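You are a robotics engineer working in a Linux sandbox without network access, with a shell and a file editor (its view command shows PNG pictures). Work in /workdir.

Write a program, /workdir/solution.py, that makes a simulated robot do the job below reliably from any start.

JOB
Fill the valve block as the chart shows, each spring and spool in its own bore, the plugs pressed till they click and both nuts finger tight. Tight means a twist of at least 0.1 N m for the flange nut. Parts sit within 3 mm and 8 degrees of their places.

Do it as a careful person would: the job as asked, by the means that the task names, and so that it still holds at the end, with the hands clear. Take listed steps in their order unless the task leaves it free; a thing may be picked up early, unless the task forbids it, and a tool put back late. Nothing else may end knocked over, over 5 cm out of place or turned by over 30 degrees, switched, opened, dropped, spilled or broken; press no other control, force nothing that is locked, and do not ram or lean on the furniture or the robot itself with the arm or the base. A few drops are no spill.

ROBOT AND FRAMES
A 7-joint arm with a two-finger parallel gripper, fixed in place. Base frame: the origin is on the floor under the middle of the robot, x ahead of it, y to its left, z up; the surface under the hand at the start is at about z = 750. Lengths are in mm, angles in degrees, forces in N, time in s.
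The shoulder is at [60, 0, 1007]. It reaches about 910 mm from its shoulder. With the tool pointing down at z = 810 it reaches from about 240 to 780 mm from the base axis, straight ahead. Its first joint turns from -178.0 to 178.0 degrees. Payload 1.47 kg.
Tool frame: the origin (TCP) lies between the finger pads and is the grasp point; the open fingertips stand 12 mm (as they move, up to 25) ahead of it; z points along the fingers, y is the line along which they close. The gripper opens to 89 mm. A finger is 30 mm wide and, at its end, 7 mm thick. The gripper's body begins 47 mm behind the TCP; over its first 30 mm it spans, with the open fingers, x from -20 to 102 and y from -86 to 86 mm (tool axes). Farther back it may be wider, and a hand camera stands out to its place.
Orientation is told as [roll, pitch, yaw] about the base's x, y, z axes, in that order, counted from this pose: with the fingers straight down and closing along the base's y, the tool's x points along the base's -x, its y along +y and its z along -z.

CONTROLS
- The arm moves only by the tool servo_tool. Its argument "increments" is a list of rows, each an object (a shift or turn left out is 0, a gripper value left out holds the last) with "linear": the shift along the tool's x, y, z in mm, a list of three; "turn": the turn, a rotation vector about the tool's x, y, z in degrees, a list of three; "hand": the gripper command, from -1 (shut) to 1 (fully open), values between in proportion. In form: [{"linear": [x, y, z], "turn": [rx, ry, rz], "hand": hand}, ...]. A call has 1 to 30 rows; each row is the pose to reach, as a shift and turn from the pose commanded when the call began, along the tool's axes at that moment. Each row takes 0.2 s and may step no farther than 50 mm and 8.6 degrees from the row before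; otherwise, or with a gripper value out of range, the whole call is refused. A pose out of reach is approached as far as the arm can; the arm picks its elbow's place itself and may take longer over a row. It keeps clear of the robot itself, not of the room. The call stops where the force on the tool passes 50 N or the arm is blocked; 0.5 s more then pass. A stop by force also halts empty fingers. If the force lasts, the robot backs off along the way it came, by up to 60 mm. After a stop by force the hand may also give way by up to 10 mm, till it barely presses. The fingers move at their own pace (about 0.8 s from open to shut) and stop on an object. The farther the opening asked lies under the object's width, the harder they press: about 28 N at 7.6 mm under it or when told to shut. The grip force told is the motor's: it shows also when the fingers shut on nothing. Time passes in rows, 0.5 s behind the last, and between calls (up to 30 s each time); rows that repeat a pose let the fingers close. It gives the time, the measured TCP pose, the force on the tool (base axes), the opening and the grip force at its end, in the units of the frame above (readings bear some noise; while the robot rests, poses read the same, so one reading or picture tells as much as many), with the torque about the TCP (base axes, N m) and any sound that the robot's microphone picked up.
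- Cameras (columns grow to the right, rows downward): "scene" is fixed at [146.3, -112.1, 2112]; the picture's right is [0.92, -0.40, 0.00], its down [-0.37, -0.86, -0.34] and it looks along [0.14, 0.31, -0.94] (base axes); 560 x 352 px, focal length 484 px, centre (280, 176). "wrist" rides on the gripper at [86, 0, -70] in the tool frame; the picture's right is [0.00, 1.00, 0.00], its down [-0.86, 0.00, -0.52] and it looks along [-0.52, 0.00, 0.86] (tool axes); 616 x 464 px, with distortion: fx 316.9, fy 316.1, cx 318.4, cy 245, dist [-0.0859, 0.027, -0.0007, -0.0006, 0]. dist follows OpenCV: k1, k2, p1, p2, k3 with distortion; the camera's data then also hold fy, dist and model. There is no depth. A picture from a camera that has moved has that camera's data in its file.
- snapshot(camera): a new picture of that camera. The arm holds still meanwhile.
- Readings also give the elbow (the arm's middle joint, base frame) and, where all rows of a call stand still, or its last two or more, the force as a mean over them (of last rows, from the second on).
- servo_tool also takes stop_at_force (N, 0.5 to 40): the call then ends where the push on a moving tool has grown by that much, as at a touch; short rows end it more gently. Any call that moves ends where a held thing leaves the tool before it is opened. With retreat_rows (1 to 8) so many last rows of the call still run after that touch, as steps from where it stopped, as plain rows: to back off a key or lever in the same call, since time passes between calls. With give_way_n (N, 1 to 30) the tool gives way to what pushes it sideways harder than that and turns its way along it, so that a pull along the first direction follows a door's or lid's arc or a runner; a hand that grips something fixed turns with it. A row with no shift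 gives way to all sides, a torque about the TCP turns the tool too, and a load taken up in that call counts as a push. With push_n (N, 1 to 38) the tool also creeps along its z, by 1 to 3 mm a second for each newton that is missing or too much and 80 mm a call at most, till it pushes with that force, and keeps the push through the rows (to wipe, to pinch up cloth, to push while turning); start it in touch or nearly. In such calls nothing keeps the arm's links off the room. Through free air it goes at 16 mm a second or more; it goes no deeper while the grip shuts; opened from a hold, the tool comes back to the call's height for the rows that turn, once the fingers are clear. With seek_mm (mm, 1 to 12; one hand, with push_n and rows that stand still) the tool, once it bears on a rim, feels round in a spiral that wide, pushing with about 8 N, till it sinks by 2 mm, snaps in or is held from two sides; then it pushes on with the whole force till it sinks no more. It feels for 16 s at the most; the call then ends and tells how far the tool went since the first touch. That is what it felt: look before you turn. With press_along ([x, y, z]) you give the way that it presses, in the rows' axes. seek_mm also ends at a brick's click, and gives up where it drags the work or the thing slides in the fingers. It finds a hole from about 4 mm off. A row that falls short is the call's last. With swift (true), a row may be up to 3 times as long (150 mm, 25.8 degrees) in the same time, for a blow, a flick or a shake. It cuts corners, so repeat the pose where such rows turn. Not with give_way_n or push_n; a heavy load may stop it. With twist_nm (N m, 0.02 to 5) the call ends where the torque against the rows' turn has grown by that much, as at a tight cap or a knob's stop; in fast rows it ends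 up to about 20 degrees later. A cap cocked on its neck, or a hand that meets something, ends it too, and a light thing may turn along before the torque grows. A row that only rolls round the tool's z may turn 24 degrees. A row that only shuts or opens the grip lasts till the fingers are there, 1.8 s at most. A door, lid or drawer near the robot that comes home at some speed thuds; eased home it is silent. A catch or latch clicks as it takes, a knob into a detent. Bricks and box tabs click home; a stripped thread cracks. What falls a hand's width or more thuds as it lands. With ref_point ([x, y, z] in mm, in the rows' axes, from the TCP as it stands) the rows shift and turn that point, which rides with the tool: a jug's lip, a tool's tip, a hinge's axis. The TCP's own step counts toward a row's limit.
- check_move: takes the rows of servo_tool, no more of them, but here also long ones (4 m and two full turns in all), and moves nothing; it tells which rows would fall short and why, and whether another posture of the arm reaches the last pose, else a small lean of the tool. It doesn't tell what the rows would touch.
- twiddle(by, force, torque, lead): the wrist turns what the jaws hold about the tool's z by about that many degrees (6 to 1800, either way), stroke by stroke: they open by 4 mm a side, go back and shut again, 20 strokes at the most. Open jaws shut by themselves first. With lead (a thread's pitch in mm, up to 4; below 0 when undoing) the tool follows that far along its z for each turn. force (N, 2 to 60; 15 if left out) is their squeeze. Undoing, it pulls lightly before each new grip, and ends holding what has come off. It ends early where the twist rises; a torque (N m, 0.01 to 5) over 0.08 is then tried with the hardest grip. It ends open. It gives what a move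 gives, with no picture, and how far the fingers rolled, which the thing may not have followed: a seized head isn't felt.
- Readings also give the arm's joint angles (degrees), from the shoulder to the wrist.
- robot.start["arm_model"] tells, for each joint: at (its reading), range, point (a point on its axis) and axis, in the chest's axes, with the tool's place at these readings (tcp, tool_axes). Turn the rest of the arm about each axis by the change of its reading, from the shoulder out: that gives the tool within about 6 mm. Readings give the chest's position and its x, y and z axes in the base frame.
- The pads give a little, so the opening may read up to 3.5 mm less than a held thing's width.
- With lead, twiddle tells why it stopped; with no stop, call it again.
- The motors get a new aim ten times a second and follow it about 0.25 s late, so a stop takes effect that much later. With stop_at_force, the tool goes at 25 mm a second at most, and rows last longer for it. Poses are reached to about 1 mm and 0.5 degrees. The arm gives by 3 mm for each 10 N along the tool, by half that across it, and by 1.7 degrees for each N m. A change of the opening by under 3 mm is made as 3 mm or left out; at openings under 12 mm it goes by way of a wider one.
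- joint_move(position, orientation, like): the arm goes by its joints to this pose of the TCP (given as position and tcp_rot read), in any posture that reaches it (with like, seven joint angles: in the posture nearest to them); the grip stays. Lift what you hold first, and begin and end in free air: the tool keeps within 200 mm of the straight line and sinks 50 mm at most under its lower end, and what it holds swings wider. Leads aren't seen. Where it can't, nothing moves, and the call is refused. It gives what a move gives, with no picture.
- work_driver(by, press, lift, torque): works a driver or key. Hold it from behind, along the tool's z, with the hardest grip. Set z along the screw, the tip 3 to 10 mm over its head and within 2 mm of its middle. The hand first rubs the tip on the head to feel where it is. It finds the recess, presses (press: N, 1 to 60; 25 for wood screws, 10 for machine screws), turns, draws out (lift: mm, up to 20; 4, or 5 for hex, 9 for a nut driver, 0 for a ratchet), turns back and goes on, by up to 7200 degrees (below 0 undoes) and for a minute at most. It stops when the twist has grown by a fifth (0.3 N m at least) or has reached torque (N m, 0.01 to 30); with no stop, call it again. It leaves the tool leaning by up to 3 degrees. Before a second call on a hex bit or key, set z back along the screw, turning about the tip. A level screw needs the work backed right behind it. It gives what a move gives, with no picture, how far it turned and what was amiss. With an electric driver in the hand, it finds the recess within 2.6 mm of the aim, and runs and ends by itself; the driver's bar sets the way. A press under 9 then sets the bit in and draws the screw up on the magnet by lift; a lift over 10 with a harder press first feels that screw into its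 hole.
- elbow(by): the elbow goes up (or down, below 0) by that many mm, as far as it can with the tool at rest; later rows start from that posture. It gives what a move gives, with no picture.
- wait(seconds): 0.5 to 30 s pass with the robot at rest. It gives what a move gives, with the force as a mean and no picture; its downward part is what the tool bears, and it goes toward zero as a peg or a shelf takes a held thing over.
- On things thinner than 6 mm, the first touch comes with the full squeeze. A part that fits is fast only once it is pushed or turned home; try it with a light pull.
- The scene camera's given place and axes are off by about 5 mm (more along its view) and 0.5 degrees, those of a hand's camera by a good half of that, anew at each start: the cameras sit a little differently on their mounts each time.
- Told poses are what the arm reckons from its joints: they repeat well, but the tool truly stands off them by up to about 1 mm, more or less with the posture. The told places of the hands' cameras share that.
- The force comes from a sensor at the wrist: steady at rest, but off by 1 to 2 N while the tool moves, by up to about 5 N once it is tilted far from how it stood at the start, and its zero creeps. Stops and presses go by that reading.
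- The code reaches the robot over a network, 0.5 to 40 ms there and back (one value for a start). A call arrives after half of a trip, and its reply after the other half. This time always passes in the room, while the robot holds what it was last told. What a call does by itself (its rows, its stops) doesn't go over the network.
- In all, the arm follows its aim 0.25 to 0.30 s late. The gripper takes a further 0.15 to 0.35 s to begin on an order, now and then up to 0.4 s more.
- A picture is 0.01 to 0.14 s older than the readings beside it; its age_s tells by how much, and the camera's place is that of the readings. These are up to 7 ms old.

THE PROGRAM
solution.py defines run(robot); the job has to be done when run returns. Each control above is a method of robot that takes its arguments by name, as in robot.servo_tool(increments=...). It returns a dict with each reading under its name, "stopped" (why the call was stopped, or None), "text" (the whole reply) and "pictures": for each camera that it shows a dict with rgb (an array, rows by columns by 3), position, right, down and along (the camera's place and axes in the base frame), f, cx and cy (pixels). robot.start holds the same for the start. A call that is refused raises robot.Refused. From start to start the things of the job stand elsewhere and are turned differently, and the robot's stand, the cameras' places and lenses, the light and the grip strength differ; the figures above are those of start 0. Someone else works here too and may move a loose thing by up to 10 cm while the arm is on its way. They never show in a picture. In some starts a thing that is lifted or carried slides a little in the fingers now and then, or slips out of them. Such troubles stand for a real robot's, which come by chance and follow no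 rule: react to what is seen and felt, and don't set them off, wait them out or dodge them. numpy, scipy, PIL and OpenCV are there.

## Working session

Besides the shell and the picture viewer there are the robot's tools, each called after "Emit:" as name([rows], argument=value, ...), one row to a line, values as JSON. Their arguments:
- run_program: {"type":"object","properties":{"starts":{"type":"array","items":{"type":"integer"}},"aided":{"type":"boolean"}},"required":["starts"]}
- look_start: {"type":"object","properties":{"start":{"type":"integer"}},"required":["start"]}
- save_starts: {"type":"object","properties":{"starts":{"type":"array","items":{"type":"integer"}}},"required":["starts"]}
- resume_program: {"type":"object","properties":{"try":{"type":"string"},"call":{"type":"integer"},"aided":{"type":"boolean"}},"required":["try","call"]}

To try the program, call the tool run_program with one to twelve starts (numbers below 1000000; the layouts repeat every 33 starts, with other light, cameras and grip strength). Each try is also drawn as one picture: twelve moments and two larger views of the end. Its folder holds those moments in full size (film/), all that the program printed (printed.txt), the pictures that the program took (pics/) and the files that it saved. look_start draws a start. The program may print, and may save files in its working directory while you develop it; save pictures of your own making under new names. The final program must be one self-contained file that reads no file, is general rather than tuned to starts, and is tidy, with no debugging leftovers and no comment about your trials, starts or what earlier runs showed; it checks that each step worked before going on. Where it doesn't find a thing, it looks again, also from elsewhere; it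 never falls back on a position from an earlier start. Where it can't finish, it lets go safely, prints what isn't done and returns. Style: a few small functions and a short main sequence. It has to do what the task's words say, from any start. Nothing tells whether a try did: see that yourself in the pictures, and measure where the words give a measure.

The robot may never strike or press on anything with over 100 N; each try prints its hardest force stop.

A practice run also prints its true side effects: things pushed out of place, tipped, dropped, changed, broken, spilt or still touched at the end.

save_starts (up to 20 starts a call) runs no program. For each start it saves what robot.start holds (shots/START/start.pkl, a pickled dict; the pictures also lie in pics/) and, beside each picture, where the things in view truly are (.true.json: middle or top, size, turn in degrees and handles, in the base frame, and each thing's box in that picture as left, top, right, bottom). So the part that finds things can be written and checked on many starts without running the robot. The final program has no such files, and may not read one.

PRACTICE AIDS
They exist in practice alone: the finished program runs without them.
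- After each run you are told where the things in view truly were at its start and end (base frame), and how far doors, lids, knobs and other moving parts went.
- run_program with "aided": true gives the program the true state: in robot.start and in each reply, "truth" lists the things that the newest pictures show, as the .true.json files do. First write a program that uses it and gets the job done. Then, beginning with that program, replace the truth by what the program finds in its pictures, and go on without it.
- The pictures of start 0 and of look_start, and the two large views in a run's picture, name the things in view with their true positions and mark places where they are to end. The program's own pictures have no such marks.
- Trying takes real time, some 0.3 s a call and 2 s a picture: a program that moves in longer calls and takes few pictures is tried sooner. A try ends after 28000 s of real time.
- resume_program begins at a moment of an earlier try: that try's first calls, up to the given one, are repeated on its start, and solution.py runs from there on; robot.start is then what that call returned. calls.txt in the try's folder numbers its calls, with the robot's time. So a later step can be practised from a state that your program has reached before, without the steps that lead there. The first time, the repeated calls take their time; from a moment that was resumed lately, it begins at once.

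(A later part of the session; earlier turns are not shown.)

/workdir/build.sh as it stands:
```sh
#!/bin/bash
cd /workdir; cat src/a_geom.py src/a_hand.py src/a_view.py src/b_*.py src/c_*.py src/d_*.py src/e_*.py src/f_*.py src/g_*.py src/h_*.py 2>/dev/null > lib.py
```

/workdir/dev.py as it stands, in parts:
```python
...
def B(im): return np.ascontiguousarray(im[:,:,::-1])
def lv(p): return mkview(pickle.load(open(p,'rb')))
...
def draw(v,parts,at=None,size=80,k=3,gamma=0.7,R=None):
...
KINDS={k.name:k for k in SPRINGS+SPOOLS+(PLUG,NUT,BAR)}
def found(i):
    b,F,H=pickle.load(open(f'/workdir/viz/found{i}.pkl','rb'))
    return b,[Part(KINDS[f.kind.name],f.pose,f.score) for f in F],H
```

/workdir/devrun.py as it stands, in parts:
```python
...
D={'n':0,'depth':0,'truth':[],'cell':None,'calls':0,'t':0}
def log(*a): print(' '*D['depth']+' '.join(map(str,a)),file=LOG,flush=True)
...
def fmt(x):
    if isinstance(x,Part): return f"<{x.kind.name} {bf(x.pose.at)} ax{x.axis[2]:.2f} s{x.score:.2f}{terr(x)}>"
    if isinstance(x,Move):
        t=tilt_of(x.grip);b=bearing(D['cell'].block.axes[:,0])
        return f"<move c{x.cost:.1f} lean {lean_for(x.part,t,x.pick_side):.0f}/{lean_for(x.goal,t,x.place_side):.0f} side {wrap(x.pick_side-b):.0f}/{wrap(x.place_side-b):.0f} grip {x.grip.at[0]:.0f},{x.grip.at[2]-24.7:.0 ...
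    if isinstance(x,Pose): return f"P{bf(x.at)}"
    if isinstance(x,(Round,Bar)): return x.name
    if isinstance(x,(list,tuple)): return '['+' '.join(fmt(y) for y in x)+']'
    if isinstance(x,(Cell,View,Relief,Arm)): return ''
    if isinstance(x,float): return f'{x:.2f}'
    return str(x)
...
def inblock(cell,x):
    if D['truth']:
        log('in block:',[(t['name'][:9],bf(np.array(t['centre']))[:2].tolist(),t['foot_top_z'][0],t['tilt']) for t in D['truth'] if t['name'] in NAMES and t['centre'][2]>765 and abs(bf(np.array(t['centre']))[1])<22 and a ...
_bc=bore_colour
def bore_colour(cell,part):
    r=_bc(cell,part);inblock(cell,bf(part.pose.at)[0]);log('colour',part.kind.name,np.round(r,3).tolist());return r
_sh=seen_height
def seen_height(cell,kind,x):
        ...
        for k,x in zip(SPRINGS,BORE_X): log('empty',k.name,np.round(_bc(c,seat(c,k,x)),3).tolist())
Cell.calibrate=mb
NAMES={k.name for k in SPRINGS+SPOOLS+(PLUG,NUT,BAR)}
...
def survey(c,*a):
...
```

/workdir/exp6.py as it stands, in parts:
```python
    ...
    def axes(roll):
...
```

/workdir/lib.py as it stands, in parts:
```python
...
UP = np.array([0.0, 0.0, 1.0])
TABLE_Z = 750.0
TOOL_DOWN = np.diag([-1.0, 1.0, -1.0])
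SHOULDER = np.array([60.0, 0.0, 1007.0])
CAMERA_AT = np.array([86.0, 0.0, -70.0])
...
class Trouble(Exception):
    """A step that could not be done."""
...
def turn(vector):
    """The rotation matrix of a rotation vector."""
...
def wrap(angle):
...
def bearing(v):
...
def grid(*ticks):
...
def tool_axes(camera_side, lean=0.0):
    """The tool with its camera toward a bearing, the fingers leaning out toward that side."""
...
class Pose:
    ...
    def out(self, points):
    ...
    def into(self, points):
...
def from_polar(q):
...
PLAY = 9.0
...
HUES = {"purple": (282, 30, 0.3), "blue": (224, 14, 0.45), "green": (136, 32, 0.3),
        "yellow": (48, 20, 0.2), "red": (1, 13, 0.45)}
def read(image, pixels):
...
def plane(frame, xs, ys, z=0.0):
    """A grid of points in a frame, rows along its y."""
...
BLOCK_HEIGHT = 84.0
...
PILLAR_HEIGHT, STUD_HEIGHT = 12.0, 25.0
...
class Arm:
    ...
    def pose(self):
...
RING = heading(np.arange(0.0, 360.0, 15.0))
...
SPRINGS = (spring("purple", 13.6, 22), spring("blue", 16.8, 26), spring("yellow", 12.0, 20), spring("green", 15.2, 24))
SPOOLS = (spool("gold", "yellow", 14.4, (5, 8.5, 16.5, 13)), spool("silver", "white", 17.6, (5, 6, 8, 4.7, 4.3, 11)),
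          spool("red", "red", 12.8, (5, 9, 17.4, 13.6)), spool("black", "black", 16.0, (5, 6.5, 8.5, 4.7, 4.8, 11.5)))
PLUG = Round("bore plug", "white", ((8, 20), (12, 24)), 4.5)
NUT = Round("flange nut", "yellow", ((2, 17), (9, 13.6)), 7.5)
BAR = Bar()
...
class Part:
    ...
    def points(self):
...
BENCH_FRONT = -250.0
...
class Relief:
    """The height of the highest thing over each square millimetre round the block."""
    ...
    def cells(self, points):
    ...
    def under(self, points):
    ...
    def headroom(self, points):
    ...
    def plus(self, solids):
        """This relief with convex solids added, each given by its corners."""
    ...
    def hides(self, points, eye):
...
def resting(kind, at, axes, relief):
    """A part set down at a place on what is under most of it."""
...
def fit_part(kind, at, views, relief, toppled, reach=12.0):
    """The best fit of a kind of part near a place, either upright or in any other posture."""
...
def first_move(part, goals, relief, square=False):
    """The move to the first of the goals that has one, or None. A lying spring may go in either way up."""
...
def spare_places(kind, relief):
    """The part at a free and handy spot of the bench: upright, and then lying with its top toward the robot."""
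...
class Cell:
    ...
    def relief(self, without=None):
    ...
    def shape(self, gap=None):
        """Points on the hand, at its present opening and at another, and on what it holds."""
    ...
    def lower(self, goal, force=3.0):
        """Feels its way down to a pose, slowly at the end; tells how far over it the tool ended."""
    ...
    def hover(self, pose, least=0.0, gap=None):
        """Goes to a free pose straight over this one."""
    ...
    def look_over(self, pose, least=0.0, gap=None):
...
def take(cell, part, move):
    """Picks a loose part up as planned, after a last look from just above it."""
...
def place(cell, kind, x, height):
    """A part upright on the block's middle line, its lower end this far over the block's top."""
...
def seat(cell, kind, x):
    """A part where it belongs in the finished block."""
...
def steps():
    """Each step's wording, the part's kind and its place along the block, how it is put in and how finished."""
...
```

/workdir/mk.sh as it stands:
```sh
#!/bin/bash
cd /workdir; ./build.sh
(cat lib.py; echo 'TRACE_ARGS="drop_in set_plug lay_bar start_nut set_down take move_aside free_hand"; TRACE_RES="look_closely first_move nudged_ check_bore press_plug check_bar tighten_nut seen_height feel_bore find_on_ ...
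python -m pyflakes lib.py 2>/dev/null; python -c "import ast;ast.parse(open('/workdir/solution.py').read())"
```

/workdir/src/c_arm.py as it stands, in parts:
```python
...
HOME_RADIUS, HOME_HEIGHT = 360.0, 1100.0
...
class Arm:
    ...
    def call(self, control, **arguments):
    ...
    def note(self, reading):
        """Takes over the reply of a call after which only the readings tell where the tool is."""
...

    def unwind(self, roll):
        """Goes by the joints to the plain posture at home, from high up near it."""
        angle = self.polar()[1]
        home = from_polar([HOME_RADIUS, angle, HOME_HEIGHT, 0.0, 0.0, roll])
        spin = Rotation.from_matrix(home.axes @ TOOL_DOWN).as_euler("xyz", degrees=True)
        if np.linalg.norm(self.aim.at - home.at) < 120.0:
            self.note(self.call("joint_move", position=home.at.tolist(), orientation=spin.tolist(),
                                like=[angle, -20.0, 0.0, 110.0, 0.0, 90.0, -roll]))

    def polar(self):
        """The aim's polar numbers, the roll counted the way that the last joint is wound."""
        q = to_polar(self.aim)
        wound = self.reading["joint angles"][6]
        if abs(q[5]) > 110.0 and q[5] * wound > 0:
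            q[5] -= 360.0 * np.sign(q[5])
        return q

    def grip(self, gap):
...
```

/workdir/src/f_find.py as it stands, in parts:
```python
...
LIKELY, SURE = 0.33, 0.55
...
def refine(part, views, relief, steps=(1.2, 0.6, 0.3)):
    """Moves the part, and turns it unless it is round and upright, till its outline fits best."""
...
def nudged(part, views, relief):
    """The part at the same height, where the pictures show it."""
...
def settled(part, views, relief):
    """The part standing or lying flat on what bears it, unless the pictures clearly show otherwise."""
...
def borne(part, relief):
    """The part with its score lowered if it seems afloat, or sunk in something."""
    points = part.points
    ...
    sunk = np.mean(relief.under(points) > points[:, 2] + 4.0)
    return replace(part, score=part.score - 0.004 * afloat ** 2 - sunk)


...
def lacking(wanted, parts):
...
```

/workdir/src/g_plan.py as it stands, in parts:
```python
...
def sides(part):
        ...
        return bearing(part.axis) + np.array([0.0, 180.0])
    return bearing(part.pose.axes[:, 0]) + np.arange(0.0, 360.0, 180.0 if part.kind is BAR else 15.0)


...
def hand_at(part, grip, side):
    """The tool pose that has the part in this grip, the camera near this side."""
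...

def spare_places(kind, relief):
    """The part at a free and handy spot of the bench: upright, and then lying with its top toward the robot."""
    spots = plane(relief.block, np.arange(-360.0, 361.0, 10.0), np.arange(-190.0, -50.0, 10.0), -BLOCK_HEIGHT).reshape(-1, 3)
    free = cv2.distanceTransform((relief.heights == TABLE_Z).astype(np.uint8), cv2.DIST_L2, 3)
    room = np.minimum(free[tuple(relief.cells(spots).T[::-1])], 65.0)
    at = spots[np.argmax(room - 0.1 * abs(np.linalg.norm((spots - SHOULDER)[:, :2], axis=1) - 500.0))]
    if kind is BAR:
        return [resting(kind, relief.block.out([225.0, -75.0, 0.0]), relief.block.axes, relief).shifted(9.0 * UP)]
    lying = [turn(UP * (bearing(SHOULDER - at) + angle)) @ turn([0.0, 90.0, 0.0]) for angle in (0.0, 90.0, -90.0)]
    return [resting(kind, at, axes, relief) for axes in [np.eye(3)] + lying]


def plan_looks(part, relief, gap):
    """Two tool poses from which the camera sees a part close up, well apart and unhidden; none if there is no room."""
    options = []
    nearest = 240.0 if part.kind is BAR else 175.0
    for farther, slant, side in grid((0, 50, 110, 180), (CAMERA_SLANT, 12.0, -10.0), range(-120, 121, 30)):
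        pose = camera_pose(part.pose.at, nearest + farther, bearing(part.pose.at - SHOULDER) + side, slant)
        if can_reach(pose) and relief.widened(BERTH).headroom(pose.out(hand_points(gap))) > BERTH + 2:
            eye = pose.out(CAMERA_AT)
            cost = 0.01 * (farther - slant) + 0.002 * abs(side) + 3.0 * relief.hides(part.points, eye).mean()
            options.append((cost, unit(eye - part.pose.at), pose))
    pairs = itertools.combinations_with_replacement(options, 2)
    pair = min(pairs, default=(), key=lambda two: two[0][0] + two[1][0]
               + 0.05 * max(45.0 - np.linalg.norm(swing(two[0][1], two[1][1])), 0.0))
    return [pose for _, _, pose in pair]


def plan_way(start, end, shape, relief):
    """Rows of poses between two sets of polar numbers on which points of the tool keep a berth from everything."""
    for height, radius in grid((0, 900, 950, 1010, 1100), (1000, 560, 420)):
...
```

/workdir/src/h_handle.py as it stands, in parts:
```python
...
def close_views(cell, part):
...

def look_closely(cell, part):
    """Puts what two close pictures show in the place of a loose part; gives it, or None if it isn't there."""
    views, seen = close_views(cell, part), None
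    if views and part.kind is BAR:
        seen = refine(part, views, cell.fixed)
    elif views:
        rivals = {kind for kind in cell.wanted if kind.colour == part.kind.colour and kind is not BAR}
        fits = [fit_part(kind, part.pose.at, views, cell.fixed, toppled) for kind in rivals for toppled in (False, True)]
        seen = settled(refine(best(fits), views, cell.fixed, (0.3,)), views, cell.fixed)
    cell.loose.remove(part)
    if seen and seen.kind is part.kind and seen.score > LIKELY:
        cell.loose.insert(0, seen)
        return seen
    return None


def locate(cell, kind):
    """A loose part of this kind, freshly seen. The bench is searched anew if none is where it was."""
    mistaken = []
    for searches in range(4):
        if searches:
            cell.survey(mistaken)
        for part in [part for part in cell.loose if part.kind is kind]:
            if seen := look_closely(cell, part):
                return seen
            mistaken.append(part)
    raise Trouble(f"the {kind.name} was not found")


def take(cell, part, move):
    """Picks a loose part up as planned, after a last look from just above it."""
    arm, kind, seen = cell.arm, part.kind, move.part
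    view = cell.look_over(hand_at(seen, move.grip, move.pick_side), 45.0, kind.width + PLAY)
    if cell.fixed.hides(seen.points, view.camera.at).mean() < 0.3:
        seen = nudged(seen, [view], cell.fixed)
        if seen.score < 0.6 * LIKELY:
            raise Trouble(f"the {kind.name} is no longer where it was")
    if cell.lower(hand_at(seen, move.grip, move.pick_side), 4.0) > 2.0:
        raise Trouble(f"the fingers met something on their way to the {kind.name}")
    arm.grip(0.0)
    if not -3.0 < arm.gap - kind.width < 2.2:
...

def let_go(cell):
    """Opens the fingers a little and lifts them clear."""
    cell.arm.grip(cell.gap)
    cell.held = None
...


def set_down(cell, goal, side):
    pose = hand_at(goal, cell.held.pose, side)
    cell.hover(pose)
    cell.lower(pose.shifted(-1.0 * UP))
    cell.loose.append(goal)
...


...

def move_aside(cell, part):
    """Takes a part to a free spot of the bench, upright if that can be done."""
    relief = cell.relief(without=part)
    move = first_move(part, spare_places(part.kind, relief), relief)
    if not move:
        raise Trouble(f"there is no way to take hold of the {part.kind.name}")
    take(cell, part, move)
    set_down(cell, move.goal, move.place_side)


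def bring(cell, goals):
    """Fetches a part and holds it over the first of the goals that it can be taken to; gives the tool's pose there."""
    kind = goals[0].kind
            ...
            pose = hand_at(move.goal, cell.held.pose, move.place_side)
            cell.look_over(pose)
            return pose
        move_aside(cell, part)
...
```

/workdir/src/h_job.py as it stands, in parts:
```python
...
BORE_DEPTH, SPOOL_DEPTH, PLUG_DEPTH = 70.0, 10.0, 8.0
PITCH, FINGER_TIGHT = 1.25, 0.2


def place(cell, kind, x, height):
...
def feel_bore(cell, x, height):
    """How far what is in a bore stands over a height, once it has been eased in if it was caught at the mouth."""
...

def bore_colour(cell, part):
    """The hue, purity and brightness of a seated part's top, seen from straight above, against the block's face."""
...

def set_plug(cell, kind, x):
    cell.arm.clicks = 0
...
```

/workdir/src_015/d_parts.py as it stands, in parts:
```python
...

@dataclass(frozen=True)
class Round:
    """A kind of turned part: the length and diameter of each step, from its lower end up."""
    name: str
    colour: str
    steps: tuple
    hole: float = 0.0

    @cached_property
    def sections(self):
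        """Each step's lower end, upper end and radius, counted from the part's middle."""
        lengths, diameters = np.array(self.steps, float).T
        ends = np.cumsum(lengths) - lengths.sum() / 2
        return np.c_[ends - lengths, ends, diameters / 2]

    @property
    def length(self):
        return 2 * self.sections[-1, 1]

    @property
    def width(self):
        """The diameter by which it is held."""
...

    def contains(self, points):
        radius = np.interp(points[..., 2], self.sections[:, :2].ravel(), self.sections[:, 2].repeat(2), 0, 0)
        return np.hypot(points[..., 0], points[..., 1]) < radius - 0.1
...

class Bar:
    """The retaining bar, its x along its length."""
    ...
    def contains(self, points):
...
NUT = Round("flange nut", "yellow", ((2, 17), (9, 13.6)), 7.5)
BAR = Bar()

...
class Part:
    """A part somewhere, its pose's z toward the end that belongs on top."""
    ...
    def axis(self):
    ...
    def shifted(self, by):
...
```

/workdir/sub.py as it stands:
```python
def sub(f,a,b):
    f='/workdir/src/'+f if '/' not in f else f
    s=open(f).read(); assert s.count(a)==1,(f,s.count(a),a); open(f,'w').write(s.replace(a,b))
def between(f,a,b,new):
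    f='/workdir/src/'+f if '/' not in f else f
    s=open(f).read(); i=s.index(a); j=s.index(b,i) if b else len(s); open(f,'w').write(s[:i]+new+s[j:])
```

```bash
cd /workdir && sed -n '120,126p;212,216p;236,240p;318,323p' runs/018_start4/log.txt | cut -c1-150; echo; sed -n '44,66p' runs/018_start12/log.txt | cut -c1-330; grep -B3 -A6 -hE "held off \[ ?-?0.5 +0.4 +3.6|held off \[-0.5  0.2  2.4" runs/018_start*/log.txt | cut -c1-170
```

```text
drop_in( yellow spring 18.00) call 227 t320
  look 41  j [  9 -10  40   5]
  look 42  j [  0 -14  -6  13]
 look_closely -> None
 survey [ 1.05 -0.56  0.28  0.11  0.33  0.17  0.89] [389.15 473.32 834.  ]
  look 43  j [-4 -8 23  9]
  look 44  j [-40   1  25 -31]
drop_in( yellow spring 18.00) call 384 t511
 survey [ 1.05 -0.56  0.28  0.11  0.33  0.17  0.89] [389.15 473.32 834.  ]
  look 74  j [-21 -31  29  27]
  . elbow {'by': 300} [  70.2 -176.8  142.4] [0.2, -0.3, -0.1] [0.06, 0.01, 0.02] gap 88.8  {'out of reach, approached as far as the arm can': 'row 1'
  look 75  j [-40  -8  28 -24]
  look 83  j [-30 -26  12  67]
 look_closely -> None
 survey [ 1.05 -0.56  0.28  0.11  0.33  0.17  0.89] [389.15 473.32 834.  ]
  . elbow {'by': 300} [-376.3  -29.2   -6.2] [0.0, -0.4, 0.2] [0.03, 0.01, 0.02] gap 88.4  {'out of reach, approached as far as the arm can': 'row 1'}
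  look 84  j [-36 -43  38  24]
    <flange nut [-159.    14.7  -78.5] ax1.00 s0.76 err[1.1 0.2 0. ]t0>
  look 113  j [  9 -28  71  74]
  look 114  j [ 41 -22  69 -60]
 look_closely -> <yellow spring [-384.8   18.9  -74. ] ax1.00 s0.71 err[ 0.5 -0.2  0. ]t0>
 first_move -> <move c4.1 lean 15/15 side 135/105 grip -12,4 goal [18.  0. -1.]>
 take( <yellow spring [-384.8   18.9  -74. ] ax1.00 s0.71 err[ 0.5 -0.2  0. ]t0> <move c4.1 lean 15/15 side 135/105 grip -12,4 goal [18.  0. -1.]>) ca

look 20  j [14  1 48  7]
empty green spring [99.56999969482422, 0.09300000220537186, 0.09399999678134918]
first_move -> <move c0.4 lean 0/0 side 135/60 grip 0,-2 goal [ 359.8 -140.3  -78.5]>
first_move -> <move c1.3 lean 0/0 side 90/60 grip 10,-2 goal [ 359.8 -140.3  -78.5]>
drop_in( purple spring -54.00) call 85 t104
  look 21  j [ 22 -14  52  68]
  look 22  j [ 38 -26  55 -13]
 look_closely -> <purple spring [-313.8 -113.1  -77.2] ax-0.00 s0.66 err[-0.4 -0.6  0.3]t90>
 first_move -> <move c8.2 lean 52/-38 side 120/45 grip -6,4 goal [-54.   0.  13.]>
 take( <purple spring [-313.8 -113.1  -77.2] ax-0.00 s0.66 err[-0.4 -0.6  0.3]t90> <move c8.2 lean 52/-38 side 120/45 grip -6,4 goal [-54.   0.  13.]>) call 94 t116
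  . elbow {'by': 300} [-318.9 -110.9    3.7] [0.0, 0.2, -0.2] [-0.01, 0.01, 0.0] gap 22.8  {'out of reach, approached as far as the arm can': 'row 1'} [34.7, 29.8, 15.1, 99.7, -9.4, 51.6, -23.6]
  look 23  j [-71 -25 -36  76]
  lower -> -0.67
 . elbow {'by': 300} [-305.2 -128.4  -38.8] [0.9, 0.5, 0.4] [-0.02, 0.14, 0.1] gap 13.7  {'out of reach, approached as far as the arm can': 'row 1'} [78.0, 37.0, -17.8, 137.5, 29.2, -41.1, 7.5]
 . servo_tool {} [-20.2 -45.1  66.2] [0.1, -0.2, -0.4] [0.05, 0.09, -0.05] gap 13.7  {'out of reach, approached as far as the arm can': 'row 5 (row 5: joint 6 at its end (1 is at the shoulder); short by 24.0 mm and 0.0 degrees)'} [166.1, -68.2, -126.8, 48.4, 165.7, -94.7, -112.9]
 TROUBLE a move was refused (it found no way there; nothing moved)
free_hand() call 108 t164
 set_down( <purple spring [-313.8 -113.1  -77.2] ax0.00 s0.00 err[-0.4 -0.6  0.3]t90> 30.00) call 108 t164
  check_move would fall short: row 19, 20, 21, 22, 23, 24 (row 19: joint 1 at its end (1 is at the shoulder); short by 14.0 mm and 3.0 degrees; another posture of the arm reaches the last pose)
  TROUBLE a move was refused (it found no way there; nothing moved)
 lower -> 0.43
  . joint_move {} [  11.  -154.3  266.1] [0.2, 0.1, -0.3] [-0.01, 0.04, 0.0] gap 0.0   [16.1, -22.5, 0.0, 117.2, 0.0, 85.4, 18.4]
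   . servo_tool {'stop_at_force': 3.0} [-54.4   0.1  24.1] [-0.3, -0.1, 0.6] [0.01, -0.01, 0.0] gap 0.0 stopped in row 8: the force on the tool changed by as much as was asked; the commanded pose now lies on the ro  
  . elbow {'by': 300} [192.6 -53.5  68.7] [0.0, 0.1, -0.4] [0.0, 0.0, 0.01] gap 34.9  {'out of reach, approached as far as the arm can': 'row 1'} [11.9, 58.1, 11.2, 40.0,
  look 92  j [-11  10  71  54]
  lower -> 0.85
 look 93 held off [0.5 0.4 3.6] tilt [0] gap 25.9 j [-9  8 74 74]
 lower -> 0.00
  . servo_tool {'stop_at_force': 6.0} [ 0.6  0.6 36.4] [0.0, -0.2, 0.0] [0.04, 0.01, 0.01] gap 25.9 stopped in row 8: the force on the tool changed by as much as was aske
 lower -> 4.90
  look 94  j [-16  12  86 112]
  . elbow {'by': 300} [ 27.5 -25.8 152. ] [-0.2, -0.2, -0.1] [0.04, -0.04, 0.0] gap 35.5  {'out of reach, approached as far as the arm can': 'row 1'} [37.7, 45.0, -16.5, 
  check_move would fall short: row 13, 14, 15, 16 (row 13: joint 7 at its end (1 is at the shoulder); short by 1.0 mm and 91.0 degrees; another posture of the arm reaches
--
 take( <bore plug [  85.2 -100.   -74. ] ax1.00 s0.91 err[-0.1  0.3  0. ]t0> <move c0.7 lean 0/0 side 120/-180 grip 4,-0 goal [-54.  -0.   2.]>) call 484 t744
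  look 80  j [ -8   3  42 -10]
  lower -> -0.22
 look 81 held off [-0.5  0.2  2.4] tilt [0, 0, 0, 0] gap 23.7 j [  2  -1  65 -60]
  . servo_tool {'stop_at_force': 3.0} [-49.9  -0.4  29.6] [0.8, -0.2, 0.0] [0.01, 0.13, 0.01] gap 23.7 stopped in row 8: the force on the tool changed by as much as was a
 lower -> 3.70
 . servo_tool {'push_n': 10, 'seek_mm': 3} [-48.7  -0.9  29.7] [0.6, 0.0, 1.0] [-0.01, 0.12, 0.0] gap 23.7 stopped in row 15: it sank and bears again, or is held from two
   . servo_tool {'stop_at_force': 3.0} [-54.2   0.2  37.3] [0.7, 0.0, 0.2] [0.0, 0.09, 0.0] gap 0.0 stopped in row 6: the force on the tool changed by as much as was aske
  lower -> 5.50
 feel_bore -> 1.50
```

```bash
cd /workdir && cat > t22.py <<'E'
from dev import *
d='runs/018_start4'
b,H=pickle.load(open(d+'/map.pkl','rb'));blk=Pose(**b);R=Relief(blk,H.astype(np.float32))
ims=[]
for ns in ((41,42),(82,83),(113,114)):
    vs=[lv(f'{d}/v{n:03d}.pkl') for n in ns]
    at=blk.out([-384.6,18.6,-72.2])
    fits=[fit_part(k,at,vs,R,t) for k in (SPRINGS[2],NUT) for t in (False,True)]
    print([(f.kind.name,round(f.score,2),blk.into(f.pose.at).round(1)) for f in fits])
    for v in vs: ims.append(draw(v,[fits[0]],size=120,k=2)); ims.append(cv2.resize(B(v.rgb),(321,242)))
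cv2.imwrite('viz/m.png',np.vstack([np.hstack(ims[i:i+4]) for i in (0,4,8)]))
E
python t22.py
```

```text
[('yellow spring', np.float64(0.65), array([-384.6,   18.6,  -72.8])), ('yellow spring', np.float64(0.42), array([-382.3,   17.2,  -75.6])), ('flange nut', np.float64(0.6), array([-385.2,   19.2,  -74.9])), ('flange nut', np.float64(0.67), array([-384.6,   18.6,  -77.3]))]
[('yellow spring', np.float64(0.67), array([-384.6,   18.6,  -72.8])), ('yellow spring', np.float64(0.43), array([-384.6,   15.8,  -76.2])), ('flange nut', np.float64(0.62), array([-385. ,   19. ,  -74.9])), ('flange nut', np.float64(0.67), array([-384.6,   18.6,  -77.9]))]
[('yellow spring', np.float64(0.73), array([-385. ,   19. ,  -72.8])), ('yellow spring', np.float64(0.39), array([-385. ,   16.2,  -78.6])), ('flange nut', np.float64(0.56), array([-384.3,   18.9,  -74.9])), ('flange nut', np.float64(0.67), array([-384.6,   18.6,  -76.7]))]
```

View /workdir/viz/m.png

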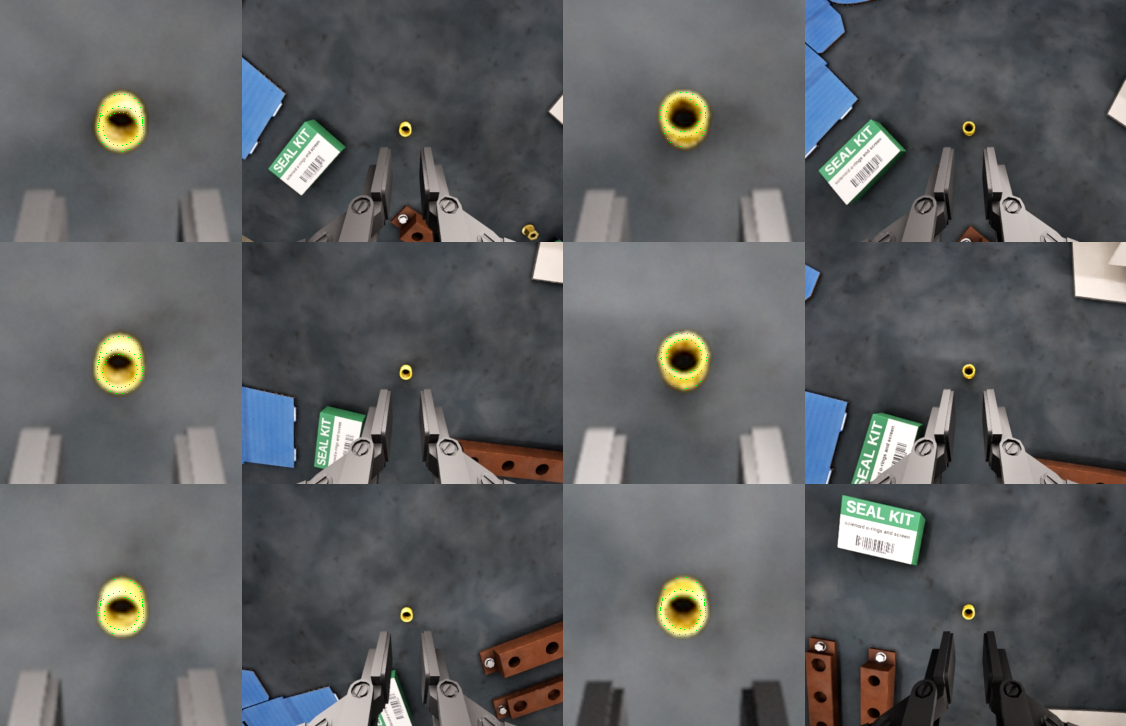

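```bash
cd /workdir && for f in runs/01[68]_start*/log.txt; do python - $f <<'E'
import sys,re
L=open(sys.argv[1]).read().split('\n')
for i,l in enumerate(L):
    m=re.search(r'TROUBLE the (\w+ \w+) (slipped|is no longer)',l)
    if m and 'TROUBLE' not in L[i-1]:
        tk=next(x for x in L[i::-1] if 'take(' in x)
        nx=next((x for x in L[i:] if 'look_closely -> <'+m.group(1) in x),'')
        f=lambda x:re.search(r'\[.*?\] ax\S+',x).group(0) if x else None
        intake=len(l)-len(l.lstrip())
        print(sys.argv[1][5:16],m.group(1),m.group(2),'depth',intake,f(tk),'->',f(nx),re.search(r't\d+>',nx).group(0) if re.search(r't\d+>',nx) else '')
E
done
```

```text
018_start14 green spring is no longer depth 2 [  21.6 -128.6  -72. ] ax1.00 -> [ 117.  -151.1  -72. ] ax1.00 t0>
018_start16 flange nut slipped depth 1 [  -8.8 -196.3  -78.5] ax1.00 -> [  33.  -114.3  -78.5] ax1.00 t0>
018_start21 gold spool slipped depth 1 [-336.1   46.9  -62.5] ax1.00 -> [ -53.9 -105.8  -76.8] ax0.00 t90>
018_start21 black spool slipped depth 1 [ 230.8 -169.9  -63.5] ax1.00 -> None 
018_start21 bore plug is no longer depth 2 [ 348.5 -195.5  -74. ] ax1.00 -> [143.4  77.6 -74. ] ax1.00 t0>
018_start21 flange nut slipped depth 1 [ 294.9 -130.9  -78.5] ax1.00 -> [ 71.6 -79.  -78.5] ax1.00 t0>
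018_start22 silver spool slipped depth 1 [ 58.1  78.9 -64.5] ax1.00 -> None 
018_start22 yellow spring slipped depth 1 [-143.3  -20.4  -74. ] ax1.00 -> [ 18.9 -92.9 -78. ] ax0.00 t90>
018_start26 flange nut slipped depth 2 [ 37.2  54.8 -78.5] ax1.00 -> [368.2 -55.3 -78.5] ax1.00 t0>
018_start26 blue spring slipped depth 2 [-387.3  -58.9  -71. ] ax1.00 -> [-365.6  -68.1  -75.6] ax-0.00 t90>
018_start26 blue spring is no longer depth 2 [-365.6  -68.1  -75.6] ax-0.00 -> [-304.9  -36.3  -75.6] ax0.00 t90>
018_start31 bore plug is no longer depth 2 [ 360.  -129.2  -74. ] ax1.00 -> [ -68.  -136.9  -74. ] ax1.00 t0>
018_start6/ gold spool slipped depth 1 [ 29.8 -86.3 -62.5] ax1.00 -> [ 24.2 -83.4 -62.5] ax1.00 t0>
018_start6/ bore plug is no longer depth 2 [ 248.8 -203.3  -74. ] ax1.00 -> [  85.2 -100.   -74. ] ax1.00 t0>Traceback (most recent call last):
  File "<stdin>", line 10, in <module>
  File "<stdin>", line 8, in <lambda>
AttributeError: 'NoneType' object has no attribute 'group'
Traceback (most recent call last):
  File "<stdin>", line 10, in <module>
  File "<stdin>", line 8, in <lambda>
AttributeError: 'NoneType' object has no attribute 'group'
```

```bash
cd /workdir && cat t10.py | head -40; cat > t23.py <<'E'
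from dev import *
import sys,time
from multiprocessing import Pool
def sample(seed):
    rng=np.random.default_rng(seed);i=int(rng.integers(33))
    blk,F,H=found(i);fixed=Relief(blk,H)
    st=steps();n=int(rng.choice([j for j in range(len(st)) if st[j][1] is not BAR]));_,kind,x,_,_=st[n]
    loose=list(F)
    for _,k,xx,_,_ in st[:n]:
        loose.remove(next(p for p in loose if p.kind is k));fixed=fixed.plus(seat(C(blk),k,xx).solids)
    src=next(p for p in loose if p.kind is kind);loose.remove(src)
    rel=fixed.plus([s for p in loose for s in p.solids])
    while True:
        t=rng.random();at=src.pose.at*t+(1-t)*blk.out([x,0,0])+np.r_[rng.normal(0,25,2),0]
        u=rng.random();pl=0.7 if kind in SPRINGS+SPOOLS else 0.15
        post='lying' if u<pl else 'up' if u<pl+(1-pl)*0.7 else 'down'
        ax={'lying':turn(UP*rng.uniform(0,360))@turn([0,90,0]),'up':np.eye(3),'down':turn([180,0,0])}[post]
        p=resting(kind,at,ax,rel)
        if rel.headroom(p.points)>-0.5 and p.points[:,2].min()<TABLE_Z+25 and rel.under(p.pose.at)>p.points[:,2].min()-0.5 and blk.into(at)[1]>-240: break
    return i,blk,fixed,loose,p,post,x
class C:
    def __init__(s,b): s.block=b
def goals(c,kind,x):
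    if kind in SPOOLS: return [place(c,kind,x,h) for h in (12-kind.length,-24.)]
    if kind in SPRINGS: return [place(c,kind,x,h) for h in (9.0 - kind.length, -8.0, -4.0, 0.0, 2.0, 4.0)]
    return [seat(c,kind,x)] if kind is PLUG else [place(c,kind,x,STUD_HEIGHT)]
def job(seed):
    i,blk,fixed,loose,p,post,x=sample(seed);t0=time.process_time()
    rel=fixed.plus([s for q in loose for s in q.solids]);k=p.kind
    if first_move(p,goals(C(blk),k,x),rel,k is NUT): r='direct'
    elif first_move(p,spare_places(k,rel),rel): r='spare'
    elif first_move(p,spare_places(k,rel),fixed): r='NEIGH'
    else: r='NONE'
    return seed,i,k.name,post,blk.into(p.pose.at).round(),round(wrap(bearing(p.axis)-bearing(blk.axes[:,0]))),r,round(time.process_time()-t0,1)
if __name__=='__main__':
    with Pool(2) as P: R=P.map(job,range(int(sys.argv[1])),4)
    pickle.dump(R,open('viz/mc.pkl','wb'))
    print(Counter((r[2].split()[1],r[3],r[6]) for r in R));print(Counter(r[6] for r in R),np.mean([r[7] for r in R]),max(r[7] for r in R))
    for r in R:
        if r[6]=='NONE': print(*r)
E
export OMP_NUM_THREADS=1 OPENBLAS_NUM_THREADS=1; time python t23.py 200
```

```text
from dev import *
import time,sys
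from multiprocessing import Pool
cv2.setNumThreads(1)
def job(i):
    b,F,H=found(i);t0=time.time()
    b=Pose(np.r_[b.at[:2],834],b.axes)
    fixed=Relief(b,np.maximum(H,station_relief(b).heights));F=[f if f.kind is BAR else resting(f.kind,f.pose.at,f.pose.axes,fixed) for f in F]
    at=lambda k,x,low:Part(k,Pose(b.out([x,0,low+k.length/2]),b.axes))
    goals=[at(k,x,-6) for k,x in zip(SPRINGS+SPOOLS,BORE_X*2)]+[at(PLUG,x,-8) for x in BORE_X]+[at(BAR,0,21)]+[at(NUT,x,26) for x in STUD_X]
    o=[];seated=[]
    for g in goals:
        cands=[f for f in F if f.kind is g.kind];p=cands[0];F.remove(p)
        R=fixed.plus([s for f in F+seated for s in f.solids])
        try: plan_looks(p,R,OPEN)
        except Trouble: o.append('NOLOOK')
        for n in range(3):
            tag=''
            ps=[p]+([Part(p.kind,p.pose.turned(UP*180))] if p.kind in SPRINGS and abs(p.axis[2])<.9 else [])
            for up in ((0,3,6,9) if p.kind in SPRINGS else (0,)):
                ms=[(plan_move(q,g.shifted(UP*up),R,g.kind is NUT),q) for q in ps]
                m,q=min(ms,key=lambda x:x[0].cost if x[0] else 1e9)
                if m: p=q;break
            if not m:
                tag='via '
                for sp in spare_places(p.kind,R):
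                    m=plan_move(p,sp,R)
                    if m: break
            if not m: o.append(f'FAIL {g.kind.name} {b.into(p.pose.at).round()}');break
            t=tilt_of(m.grip)
            if m.cost>9 or tag: o.append(f"{tag}{g.kind.name[:8]} {'up%d '%up if up else ''}c{m.cost:.1f} l{lean_for(p,t,m.pick_side):.0f}/{lean_for(m.goal,t,m.place_side):.0f} g{m.grip.at[0]:.0f},{m.grip.at[2]-24.7:.0f}")
            if not tag: break
            p=m.goal
        if g.kind is PLUG: seated.append(g)
        if g.kind is BAR: seated.append(at(BAR,0,12))
    return f"{i} {time.time()-t0:.0f}s "+'; '.join(o)
if __name__=='__main__':
    for r in Pool(2).map(job,[int(a) for a in sys.argv[1:]] or range(33),1): print(r)
Counter({('plug', 'up', 'direct'): 42, ('spool', 'lying', 'spare'): 28, ('nut', 'up', 'direct'): 19, ('spring', 'lying', 'direct'): 17, ('spool', 'up', 'direct'): 12, ('plug', 'down', 'NONE'): 11, ('plug', 'lying', 'spare'): 9, ('spring', 'lying', 'spare'): 9, ('nut', 'down', 'NONE'): 8, ('spring', 'up', 'direct'): 7, ('spool', 'lying', 'NONE'): 6, ('spool', 'down', 'spare'): 6, ('spring', 'lying', 'NONE'): 5, ('plug', 'lying', 'NONE'): 4, ('spring', 'down', 'spare'): 4, ('nut', 'up', 'spare'): 3, ('nut', 'lying', 'NONE'): 3, ('nut', 'lying', 'spare'): 2, ('spring', 'lying', 'NEIGH'): 1, ('spring', 'down', 'NONE'): 1, ('spool', 'down', 'NONE'): 1, ('spool', 'lying', 'NEIGH'): 1, ('plug', 'down', 'NEIGH'): 1})
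Counter({'direct': 97, 'spare': 61, 'NONE': 39, 'NEIGH': 3}) 5.2555 30.1
12 20 silver spool lying [ 33.  94. -73.] 173 NONE 11.7
33 29 green spring lying [-19. -48. -74.] -14 NONE 28.0
34 2 purple spring lying [-66. -43. -74.] 14 NONE 29.1
36 12 blue spring lying [ -0.  55. -74.] -171 NONE 30.1
37 5 bore plug lying [ 83.  42. -70.] -9 NONE 6.7
41 21 flange nut down [ 64. -51. -75.] -45 NONE 0.7
48 4 red spool lying [-55. -41. -77.] -4 NONE 11.7
58 16 yellow spring down [-66. -71. -71.] -45 NONE 7.8
59 26 bore plug down [ 333. -148.  -74.] -45 NONE 6.8
64 16 flange nut down [  -3. -117.  -75.] -45 NONE 0.6
65 5 purple spring lying [-153. -108.  -75.] 61 NONE 28.6
66 31 flange nut down [  95. -126.  -78.] -45 NONE 0.7
79 3 flange nut down [ 363. -177.  -77.] -45 NONE 0.7
82 23 flange nut lying [111.  19. -62.] -91 NONE 0.5
92 14 bore plug lying [-25. -57. -70.] -6 NONE 7.4
97 4 bore plug lying [ 69. -52. -71.] 26 NONE 6.8
98 11 flange nut lying [ 97. -49. -74.] 171 NONE 0.5
99 31 black spool lying [ 57. -55. -75.] 20 NONE 11.0
119 14 flange nut down [ 186. -163.  -77.] -45 NONE 0.7
121 8 bore plug down [ 18. -91. -71.] -45 NONE 8.3
122 28 bore plug lying [ 97.  48. -69.] -49 NONE 7.4
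123 0 bore plug down [   4. -100.  -71.] -45 NONE 8.3
138 21 bore plug down [-81. -96. -71.] -45 NONE 8.1
139 14 red spool lying [-52.  78. -76.] 55 NONE 12.1
144 10 bore plug down [ 275. -141.  -70.] -45 NONE 7.8
145 17 bore plug down [-76. -73. -72.] -45 NONE 7.6
146 28 bore plug down [ 67.  48. -71.] 0 NONE 7.0
147 1 flange nut down [161.  21. -76.] -45 NONE 0.7
153 23 flange nut down [ 70. -65. -76.] 0 NONE 0.7
156 32 gold spool lying [  5. -50. -75.] -29 NONE 11.8
157 1 silver spool lying [-280.   89.  -73.] 10 NONE 11.5
159 28 bore plug down [ 32.  55. -71.] 0 NONE 7.9
163 14 bore plug down [199. -13. -72.] -45 NONE 8.4
166 30 bore plug down [-35. -82. -72.] 0 NONE 7.8
175 24 black spool down [ 24.  40. -61.] -45 NONE 7.9
183 32 flange nut down [ 93. -70. -76.] -45 NONE 0.7
189 13 green spring lying [108. -15. -63.] 65 NONE 29.2
196 8 flange nut lying [  1. -52. -72.] 50 NONE 0.5
198 13 bore plug down [394. -57. -72.] -45 NONE 7.2
real	8m53.998s
user	17m29.202s
sys	0m5.095s
```

```bash
cd /workdir && cp -r src src_018 && cat > e1.py <<'E'
from sub import *
# slabs
between('src/d_parts.py','class Bar:','    def contains(self, points):\n        return np.all','''@dataclass(frozen=True)
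class Slab:
    """A kind of square part: its length counts upward, its span along its x, and it is held by its width."""
    name: str
    colour: str
    length: float
    width: float
    span: float
    hole: float = 0.0

    @cached_property
    def sections(self):
        return np.array([[-self.length, self.length, self.width]]) / 2

    @cached_property
    def solids(self):
        return [grid(np.linspace(-0.5, 0.5, 25), (-0.5, 0.5), (-0.5, 0.5)) * [self.span, self.width, self.length]]

''')
sub('src/d_parts.py','BAR = Bar()','BAR = Slab("retaining bar", "black", 5.0, 26.0, 188.0, 11.0)')
sub('src/g_plan.py','180.0 if part.kind is BAR else 15.0','180.0 if isinstance(part.kind, Slab) else 15.0')
between('src/g_plan.py','def spare_places','def plan_looks','''def spare_places(kind, relief):
    """The part at a free and handy spot of the bench: upright, then lying; a squat one also just above it."""
    if kind is BAR:
        return [resting(kind, relief.block.out([225.0, -75.0, 0.0]), relief.block.axes, relief).shifted(9.0 * UP)]
    spots = plane(relief.block, np.arange(-360.0, 361.0, 10.0), np.arange(-190.0, -50.0, 10.0), -BLOCK_HEIGHT).reshape(-1, 3)
    free = cv2.distanceTransform((relief.heights == TABLE_Z).astype(np.uint8), cv2.DIST_L2, 3)
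    room = np.minimum(free[tuple(relief.cells(spots).T[::-1])], 65.0)
    at = spots[np.argmax(room - 0.1 * abs(np.linalg.norm((spots - SHOULDER)[:, :2], axis=1) - 500.0))]
    turns = [(90.0, 0.0)] + [(0.0, 90.0), (90.0, 90.0), (-90.0, 90.0)] * isinstance(kind, Round)
    return [resting(kind, at, turn(UP * (bearing(SHOULDER - at) + yaw)) @ turn([0.0, pitch, 0.0]), relief).shifted(drop * UP)
            for yaw, pitch in turns for drop in ((0.0, 5.0, 10.0, 15.0) if kind.length < kind.width else (0.0,))]


def stand_ins(part):
    """The part, and then plain shapes that hold for other grips on it: by its widest rim, or end to end."""
    kind, rim = part.kind, 2 * part.kind.sections[:, 2].max()
    yield part
    if rim > kind.width:
        yield Part(Round(kind.name, kind.colour, ((kind.length, rim),)), part.pose)
    if abs(part.axis[2]) < 0.3:
        yield Part(Slab(kind.name, kind.colour, rim, kind.length, rim), Pose(part.pose.at, turn(UP * (bearing(part.axis) + 90.0))))


def plan_aside(part, relief):
    """A move that takes a part to a spare place by any grip, or None."""
    moves = (first_move(shape, spare_places(shape.kind, relief), relief) for shape in stand_ins(part))
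    return next(filter(None, moves), None)


''')
E
python e1.py && ./build.sh && sed -i 's/elif first_move(p,spare_places(k,rel),rel): r=.spare./elif m:=plan_aside(p,rel): r="spare" if m.part.kind is k else type(m.part.kind).__name__/; s/elif first_move(p,spare_places(k,rel),fixed)/elif plan_aside(p,fixed)/' t23.py && cp viz/mc.pkl viz/mc0.pkl && cat > t24.py <<'E'
from t23 import *
if __name__=='__main__':
    seeds=[r[0] for r in pickle.load(open('viz/mc0.pkl','rb')) if r[6] in('NONE','NEIGH')]
    with Pool(2) as P: R=P.map(job,seeds,1)
    print(Counter(r[6] for r in R))
    for r in R:
        if r[6] in('NONE','NEIGH'): print(*r)
E
export OMP_NUM_THREADS=1 OPENBLAS_NUM_THREADS=1; time python t24.py
```

```text
multiprocessing.pool.RemoteTraceback: 
"""
Traceback (most recent call last):
  File "/workdir/t23.py", line 28, in job
    i,blk,fixed,loose,p,post,x=sample(seed);t0=time.process_time()
                               ~~~~~~^^^^^^
  File "/workdir/t23.py", line 6, in sample
    blk,F,H=found(i);fixed=Relief(blk,H)
            ~~~~~^^^
  File "/workdir/dev.py", line 26, in found
    b,F,H=pickle.load(open(f'/workdir/viz/found{i}.pkl','rb'))
          ~~~~~~~~~~~^^^^^^^^^^^^^^^^^^^^^^^^^^^^^^^^^^^^^^^^^
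AttributeError: Can't get attribute 'Bar' on <module 'lib' from '/workdir/lib.py'>
"""

The above exception was the direct cause of the following exception:

Traceback (most recent call last):
  File "/workdir/t24.py", line 4, in <module>
    with Pool(2) as P: R=P.map(job,seeds,1)
                         ~~~~~^^^^^^^^^^^^^
AttributeError: Can't get attribute 'Bar' on <module 'lib' from '/workdir/lib.py'>

real	0m0.608s
user	0m0.404s
sys	0m0.116s
```

```bash
cd /workdir && python - <<'E'
s=open('dev.py').read()
s=s.replace("def found(i):","import lib\nclass _B: name='retaining bar'\nlib.Bar=_B\ndef found(i):")
open('dev.py','w').write(s)
s=open('devrun.py').read()
s=s.replace("(Round,Bar)","(Round,Slab)")
open('devrun.py','w').write(s)
E
export OMP_NUM_THREADS=1 OPENBLAS_NUM_THREADS=1; time python t24.py
```

```text
Counter({'Slab': 15, 'spare': 10, 'Round': 9, 'NONE': 7, 'NEIGH': 1})
36 12 blue spring lying [ -0.  55. -74.] -171 NONE 36.8
53 24 purple spring lying [-144.  -41.  -75.] -34 NEIGH 30.5
58 16 yellow spring down [-66. -71. -71.] -45 NONE 8.6
65 5 purple spring lying [-153. -108.  -75.] 61 NONE 36.0
139 14 red spool lying [-52.  78. -76.] 55 NONE 17.3
146 28 bore plug down [ 67.  48. -71.] 0 NONE 29.3
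159 28 bore plug down [ 32.  55. -71.] 0 NONE 29.7
175 24 black spool down [ 24.  40. -61.] -45 NONE 8.0
real	4m46.382s
user	9m23.646s
sys	0m3.041s
```

```bash
cd /workdir && cat > e2.py <<'E'
from sub import *
sub('src/g_plan.py','''upright, then lying; a squat one also just above it."""''','''upright, lying, upside down; a squat one also just above it."""''')
sub('src/g_plan.py','(-90.0, 90.0)] * isinstance','(-90.0, 90.0), (0.0, 180.0)] * isinstance')
between('src/h_handle.py','def look_closely','def let_go','''def look_closely(cell, part):
    """Puts what two close pictures show in the place of a loose part; gives it, or None if it isn't there."""
    views, seen = close_views(cell, part), None
    cell.loose.remove(part)
    if views and part.kind is BAR:
        seen = refine(part, views, cell.fixed)
    elif views:
        astray = lacking(cell.wanted, [other for other in cell.loose if other.score > SURE])
        rivals = {kind for kind in astray if kind.colour == part.kind.colour and kind is not BAR}
        fits = [fit_part(kind, part.pose.at, views, cell.fixed, toppled) for kind in rivals for toppled in (False, True)]
        seen = max(fits, key=lambda fit: fit.score + 0.08 * (fit.kind is part.kind))
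        seen = settled(refine(seen, views, cell.fixed, (0.3,)), views, cell.fixed)
    if seen and seen.kind is part.kind and seen.score > LIKELY:
        cell.loose.insert(0, seen)
        return seen
    return None


def locate(cell, kind):
    """A loose part of this kind, freshly seen. The bench is searched anew if none is where it was."""
    mistaken = []
    for searches in range(4):
        if searches:
            cell.survey(mistaken)
        for part in [part for part in cell.loose if part.kind is kind]:
            if seen := look_closely(cell, part):
                return seen
            if searches:
                mistaken.append(part)
    raise Trouble(f"the {kind.name} was not found")


def take(cell, part, move):
    """Picks a loose part up as planned, after a last look from just above it."""
    arm, kind, shape = cell.arm, move.part.kind, move.part
    view = cell.look_over(hand_at(shape, move.grip, move.pick_side), 45.0, kind.width + PLAY)
    if cell.fixed.hides(part.points, view.camera.at).mean() < 0.3:
        seen = nudged(part, [view], cell.fixed)
        if seen.score < 0.6 * LIKELY:
            raise Trouble(f"the {kind.name} is no longer where it was")
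        shape = shape.shifted(seen.pose.at - part.pose.at)
    if cell.lower(hand_at(shape, move.grip, move.pick_side), 4.0) > 2.0:
        raise Trouble(f"the fingers met something on their way to the {kind.name}")
    arm.grip(0.0)
    if not -3.0 < arm.gap - kind.width < 2.2:
        raise Trouble(f"the fingers missed the {kind.name}")
    cell.loose.remove(part)
    cell.held, cell.move = Part(kind, Pose(arm.pose.into(shape.pose.at) * [1, 0, 1], move.grip.axes)), move
    cell.rise()


''')
between('src/h_handle.py','def move_aside','def bring','''def move_aside(cell, part):
    """Takes a part to a free spot of the bench, upright if that can be done; or else a neighbour that is in the way."""
    near = sorted(cell.loose, key=lambda other: np.linalg.norm(other.pose.at - part.pose.at))
    for other in near[:3]:
        other = part if other is part else look_closely(cell, other)
        if other and (move := plan_aside(other, cell.relief(without=other))):
            take(cell, other, move)
            return set_down(cell, move.goal, move.place_side)
    raise Trouble(f"there is no way to take hold of the {part.kind.name}")


''')
sub('src/h_handle.py','            cell.look_over(pose)\n','            cell.hover(pose)\n')
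between('src/h_job.py','def bore_colour','def set_plug','''def bore_colour(cell, view, x, radii):
    """The hue, purity and brightness of a ring inside a bore, against the block's face."""
    mouth, rgb = cell.block.out([x, 0.0, 0.0]), view.rgb.astype(np.float32)
    inside = view.sample(rgb, mouth - SPOOL_DEPTH * UP + np.linspace(*radii, 8)[:, None, None] * RING)
    face = view.sample(rgb, mouth + 13.0 * RING[None])
    hue, purity, light = colorsys.rgb_to_hsv(*(inside.mean((0, 1)) / np.median(face, (0, 1))))
    return 360.0 * hue, purity, light


def check_bore(cell, kind, x):
    """Whether nothing stands out of the bore, and the part shows in it: a spool by its top, a spring by its sheen."""
    if feel_bore(cell, x, 0.0) > 3.0:
        return False
    axes = tool_axes(cell.back)
    view = cell.look_over(Pose(cell.block.out([x, 0.0, 50.0]) - axes[:, 0] * CAMERA_AT[0], axes))
    if kind in SPOOLS:
        return bore_colour(cell, view, x, (0.5, 3.0))[2] > LEAST_LIGHT[kind.colour]
    hue, purity, _ = bore_colour(cell, view, x, (kind.width / 2 - 2.6, kind.width / 2 - 0.6))
    return purity > 0.22 and abs(wrap(hue - HUES[kind.colour][0])) < 40.0


''')
sub('src/h_job.py','PITCH, FINGER_TIGHT = 1.25, 0.2\n','PITCH, FINGER_TIGHT = 1.25, 0.2\nLEAST_LIGHT = {"yellow": 0.4, "white": 0.4, "red": 0.18, "black": 0.085}\n')
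between('src/c_arm.py','    def unwind','    def polar','''    def unwind(self, roll):
        """Goes by the joints to the plain posture at home, from high up near it, by the first way that is granted."""
        angle = self.polar()[1]
        for rise, turned in grid((0.0, 60.0), (roll, 0.0, 90.0, -90.0)):
            home = from_polar([HOME_RADIUS, angle, HOME_HEIGHT + rise, 0.0, 0.0, turned])
            spin = Rotation.from_matrix(home.axes @ TOOL_DOWN).as_euler("xyz", degrees=True)
            if np.linalg.norm(self.aim.at - home.at) < 120.0:
                with contextlib.suppress(Trouble):
                    self.note(self.call("joint_move", position=home.at.tolist(), orientation=spin.tolist(),
                                        like=[angle, -20.0, 0.0, 110.0, 0.0, 90.0, -turned]))
                    return

''')
sub('src/f_find.py','''    return replace(part, score=part.score - 0.004 * afloat ** 2 - sunk)''','''    beyond = relief.block.into(part.pose.at)[1] < BENCH_FRONT
    return replace(part, score=part.score - 0.004 * afloat ** 2 - sunk - beyond)''')
between('devrun.py','_bc=bore_colour','_sh=seen_height','''_bc=bore_colour
def bore_colour(cell,view,x,radii):
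    r=_bc(cell,view,x,radii);inblock(cell,x);log('colour',[round(float(q),3) for q in r]);return r
''')
between('devrun.py',"    if D['truth']:\n        for k,x in zip","Cell.calibrate=mb","")
E
python e2.py && ./mk.sh && grep -n "score" src/h_*.py | head
```

```text
Traceback (most recent call last):
  File "/workdir/e2.py", line 107, in <module>
    between('devrun.py','_bc=bore_colour','_sh=seen_height','''_bc=bore_colour
    ~~~~~~~^^^^^^^^^^^^^^^^^^^^^^^^^^^^^^^^^^^^^^^^^^^^^^^^^^^^^^^^^^^^^^^^^^^
  File "/workdir/sub.py", line 6, in between
    s=open(f).read(); i=s.index(a); j=s.index(b,i) if b else len(s); open(f,'w').write(s[:i]+new+s[j:])
      ~~~~^^^
FileNotFoundError: [Errno 2] No such file or directory: '/workdir/src/devrun.py'
```

```bash
cd /workdir && cat sub.py; python - <<'E'
from sub import *
between('/workdir/devrun.py','_bc=bore_colour','_sh=seen_height','''_bc=bore_colour
def bore_colour(cell,view,x,radii):
    r=_bc(cell,view,x,radii);inblock(cell,x);log('colour',[round(float(q),3) for q in r]);return r
''')
between('/workdir/devrun.py',"    if D['truth']:\n        for k,x in zip","Cell.calibrate=mb","")
E
./mk.sh; diff -rq src src_018
```

```text
def sub(f,a,b):
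    f='/workdir/src/'+f if '/' not in f else f
    s=open(f).read(); assert s.count(a)==1,(f,s.count(a),a); open(f,'w').write(s.replace(a,b))
def between(f,a,b,new):
    f='/workdir/src/'+f if '/' not in f else f
    s=open(f).read(); i=s.index(a); j=s.index(b,i) if b else len(s); open(f,'w').write(s[:i]+new+s[j:])
Files src/c_arm.py and src_018/c_arm.py differ
Files src/d_parts.py and src_018/d_parts.py differ
Files src/f_find.py and src_018/f_find.py differ
Files src/g_plan.py and src_018/g_plan.py differ
Files src/h_handle.py and src_018/h_handle.py differ
Files src/h_job.py and src_018/h_job.py differ
```

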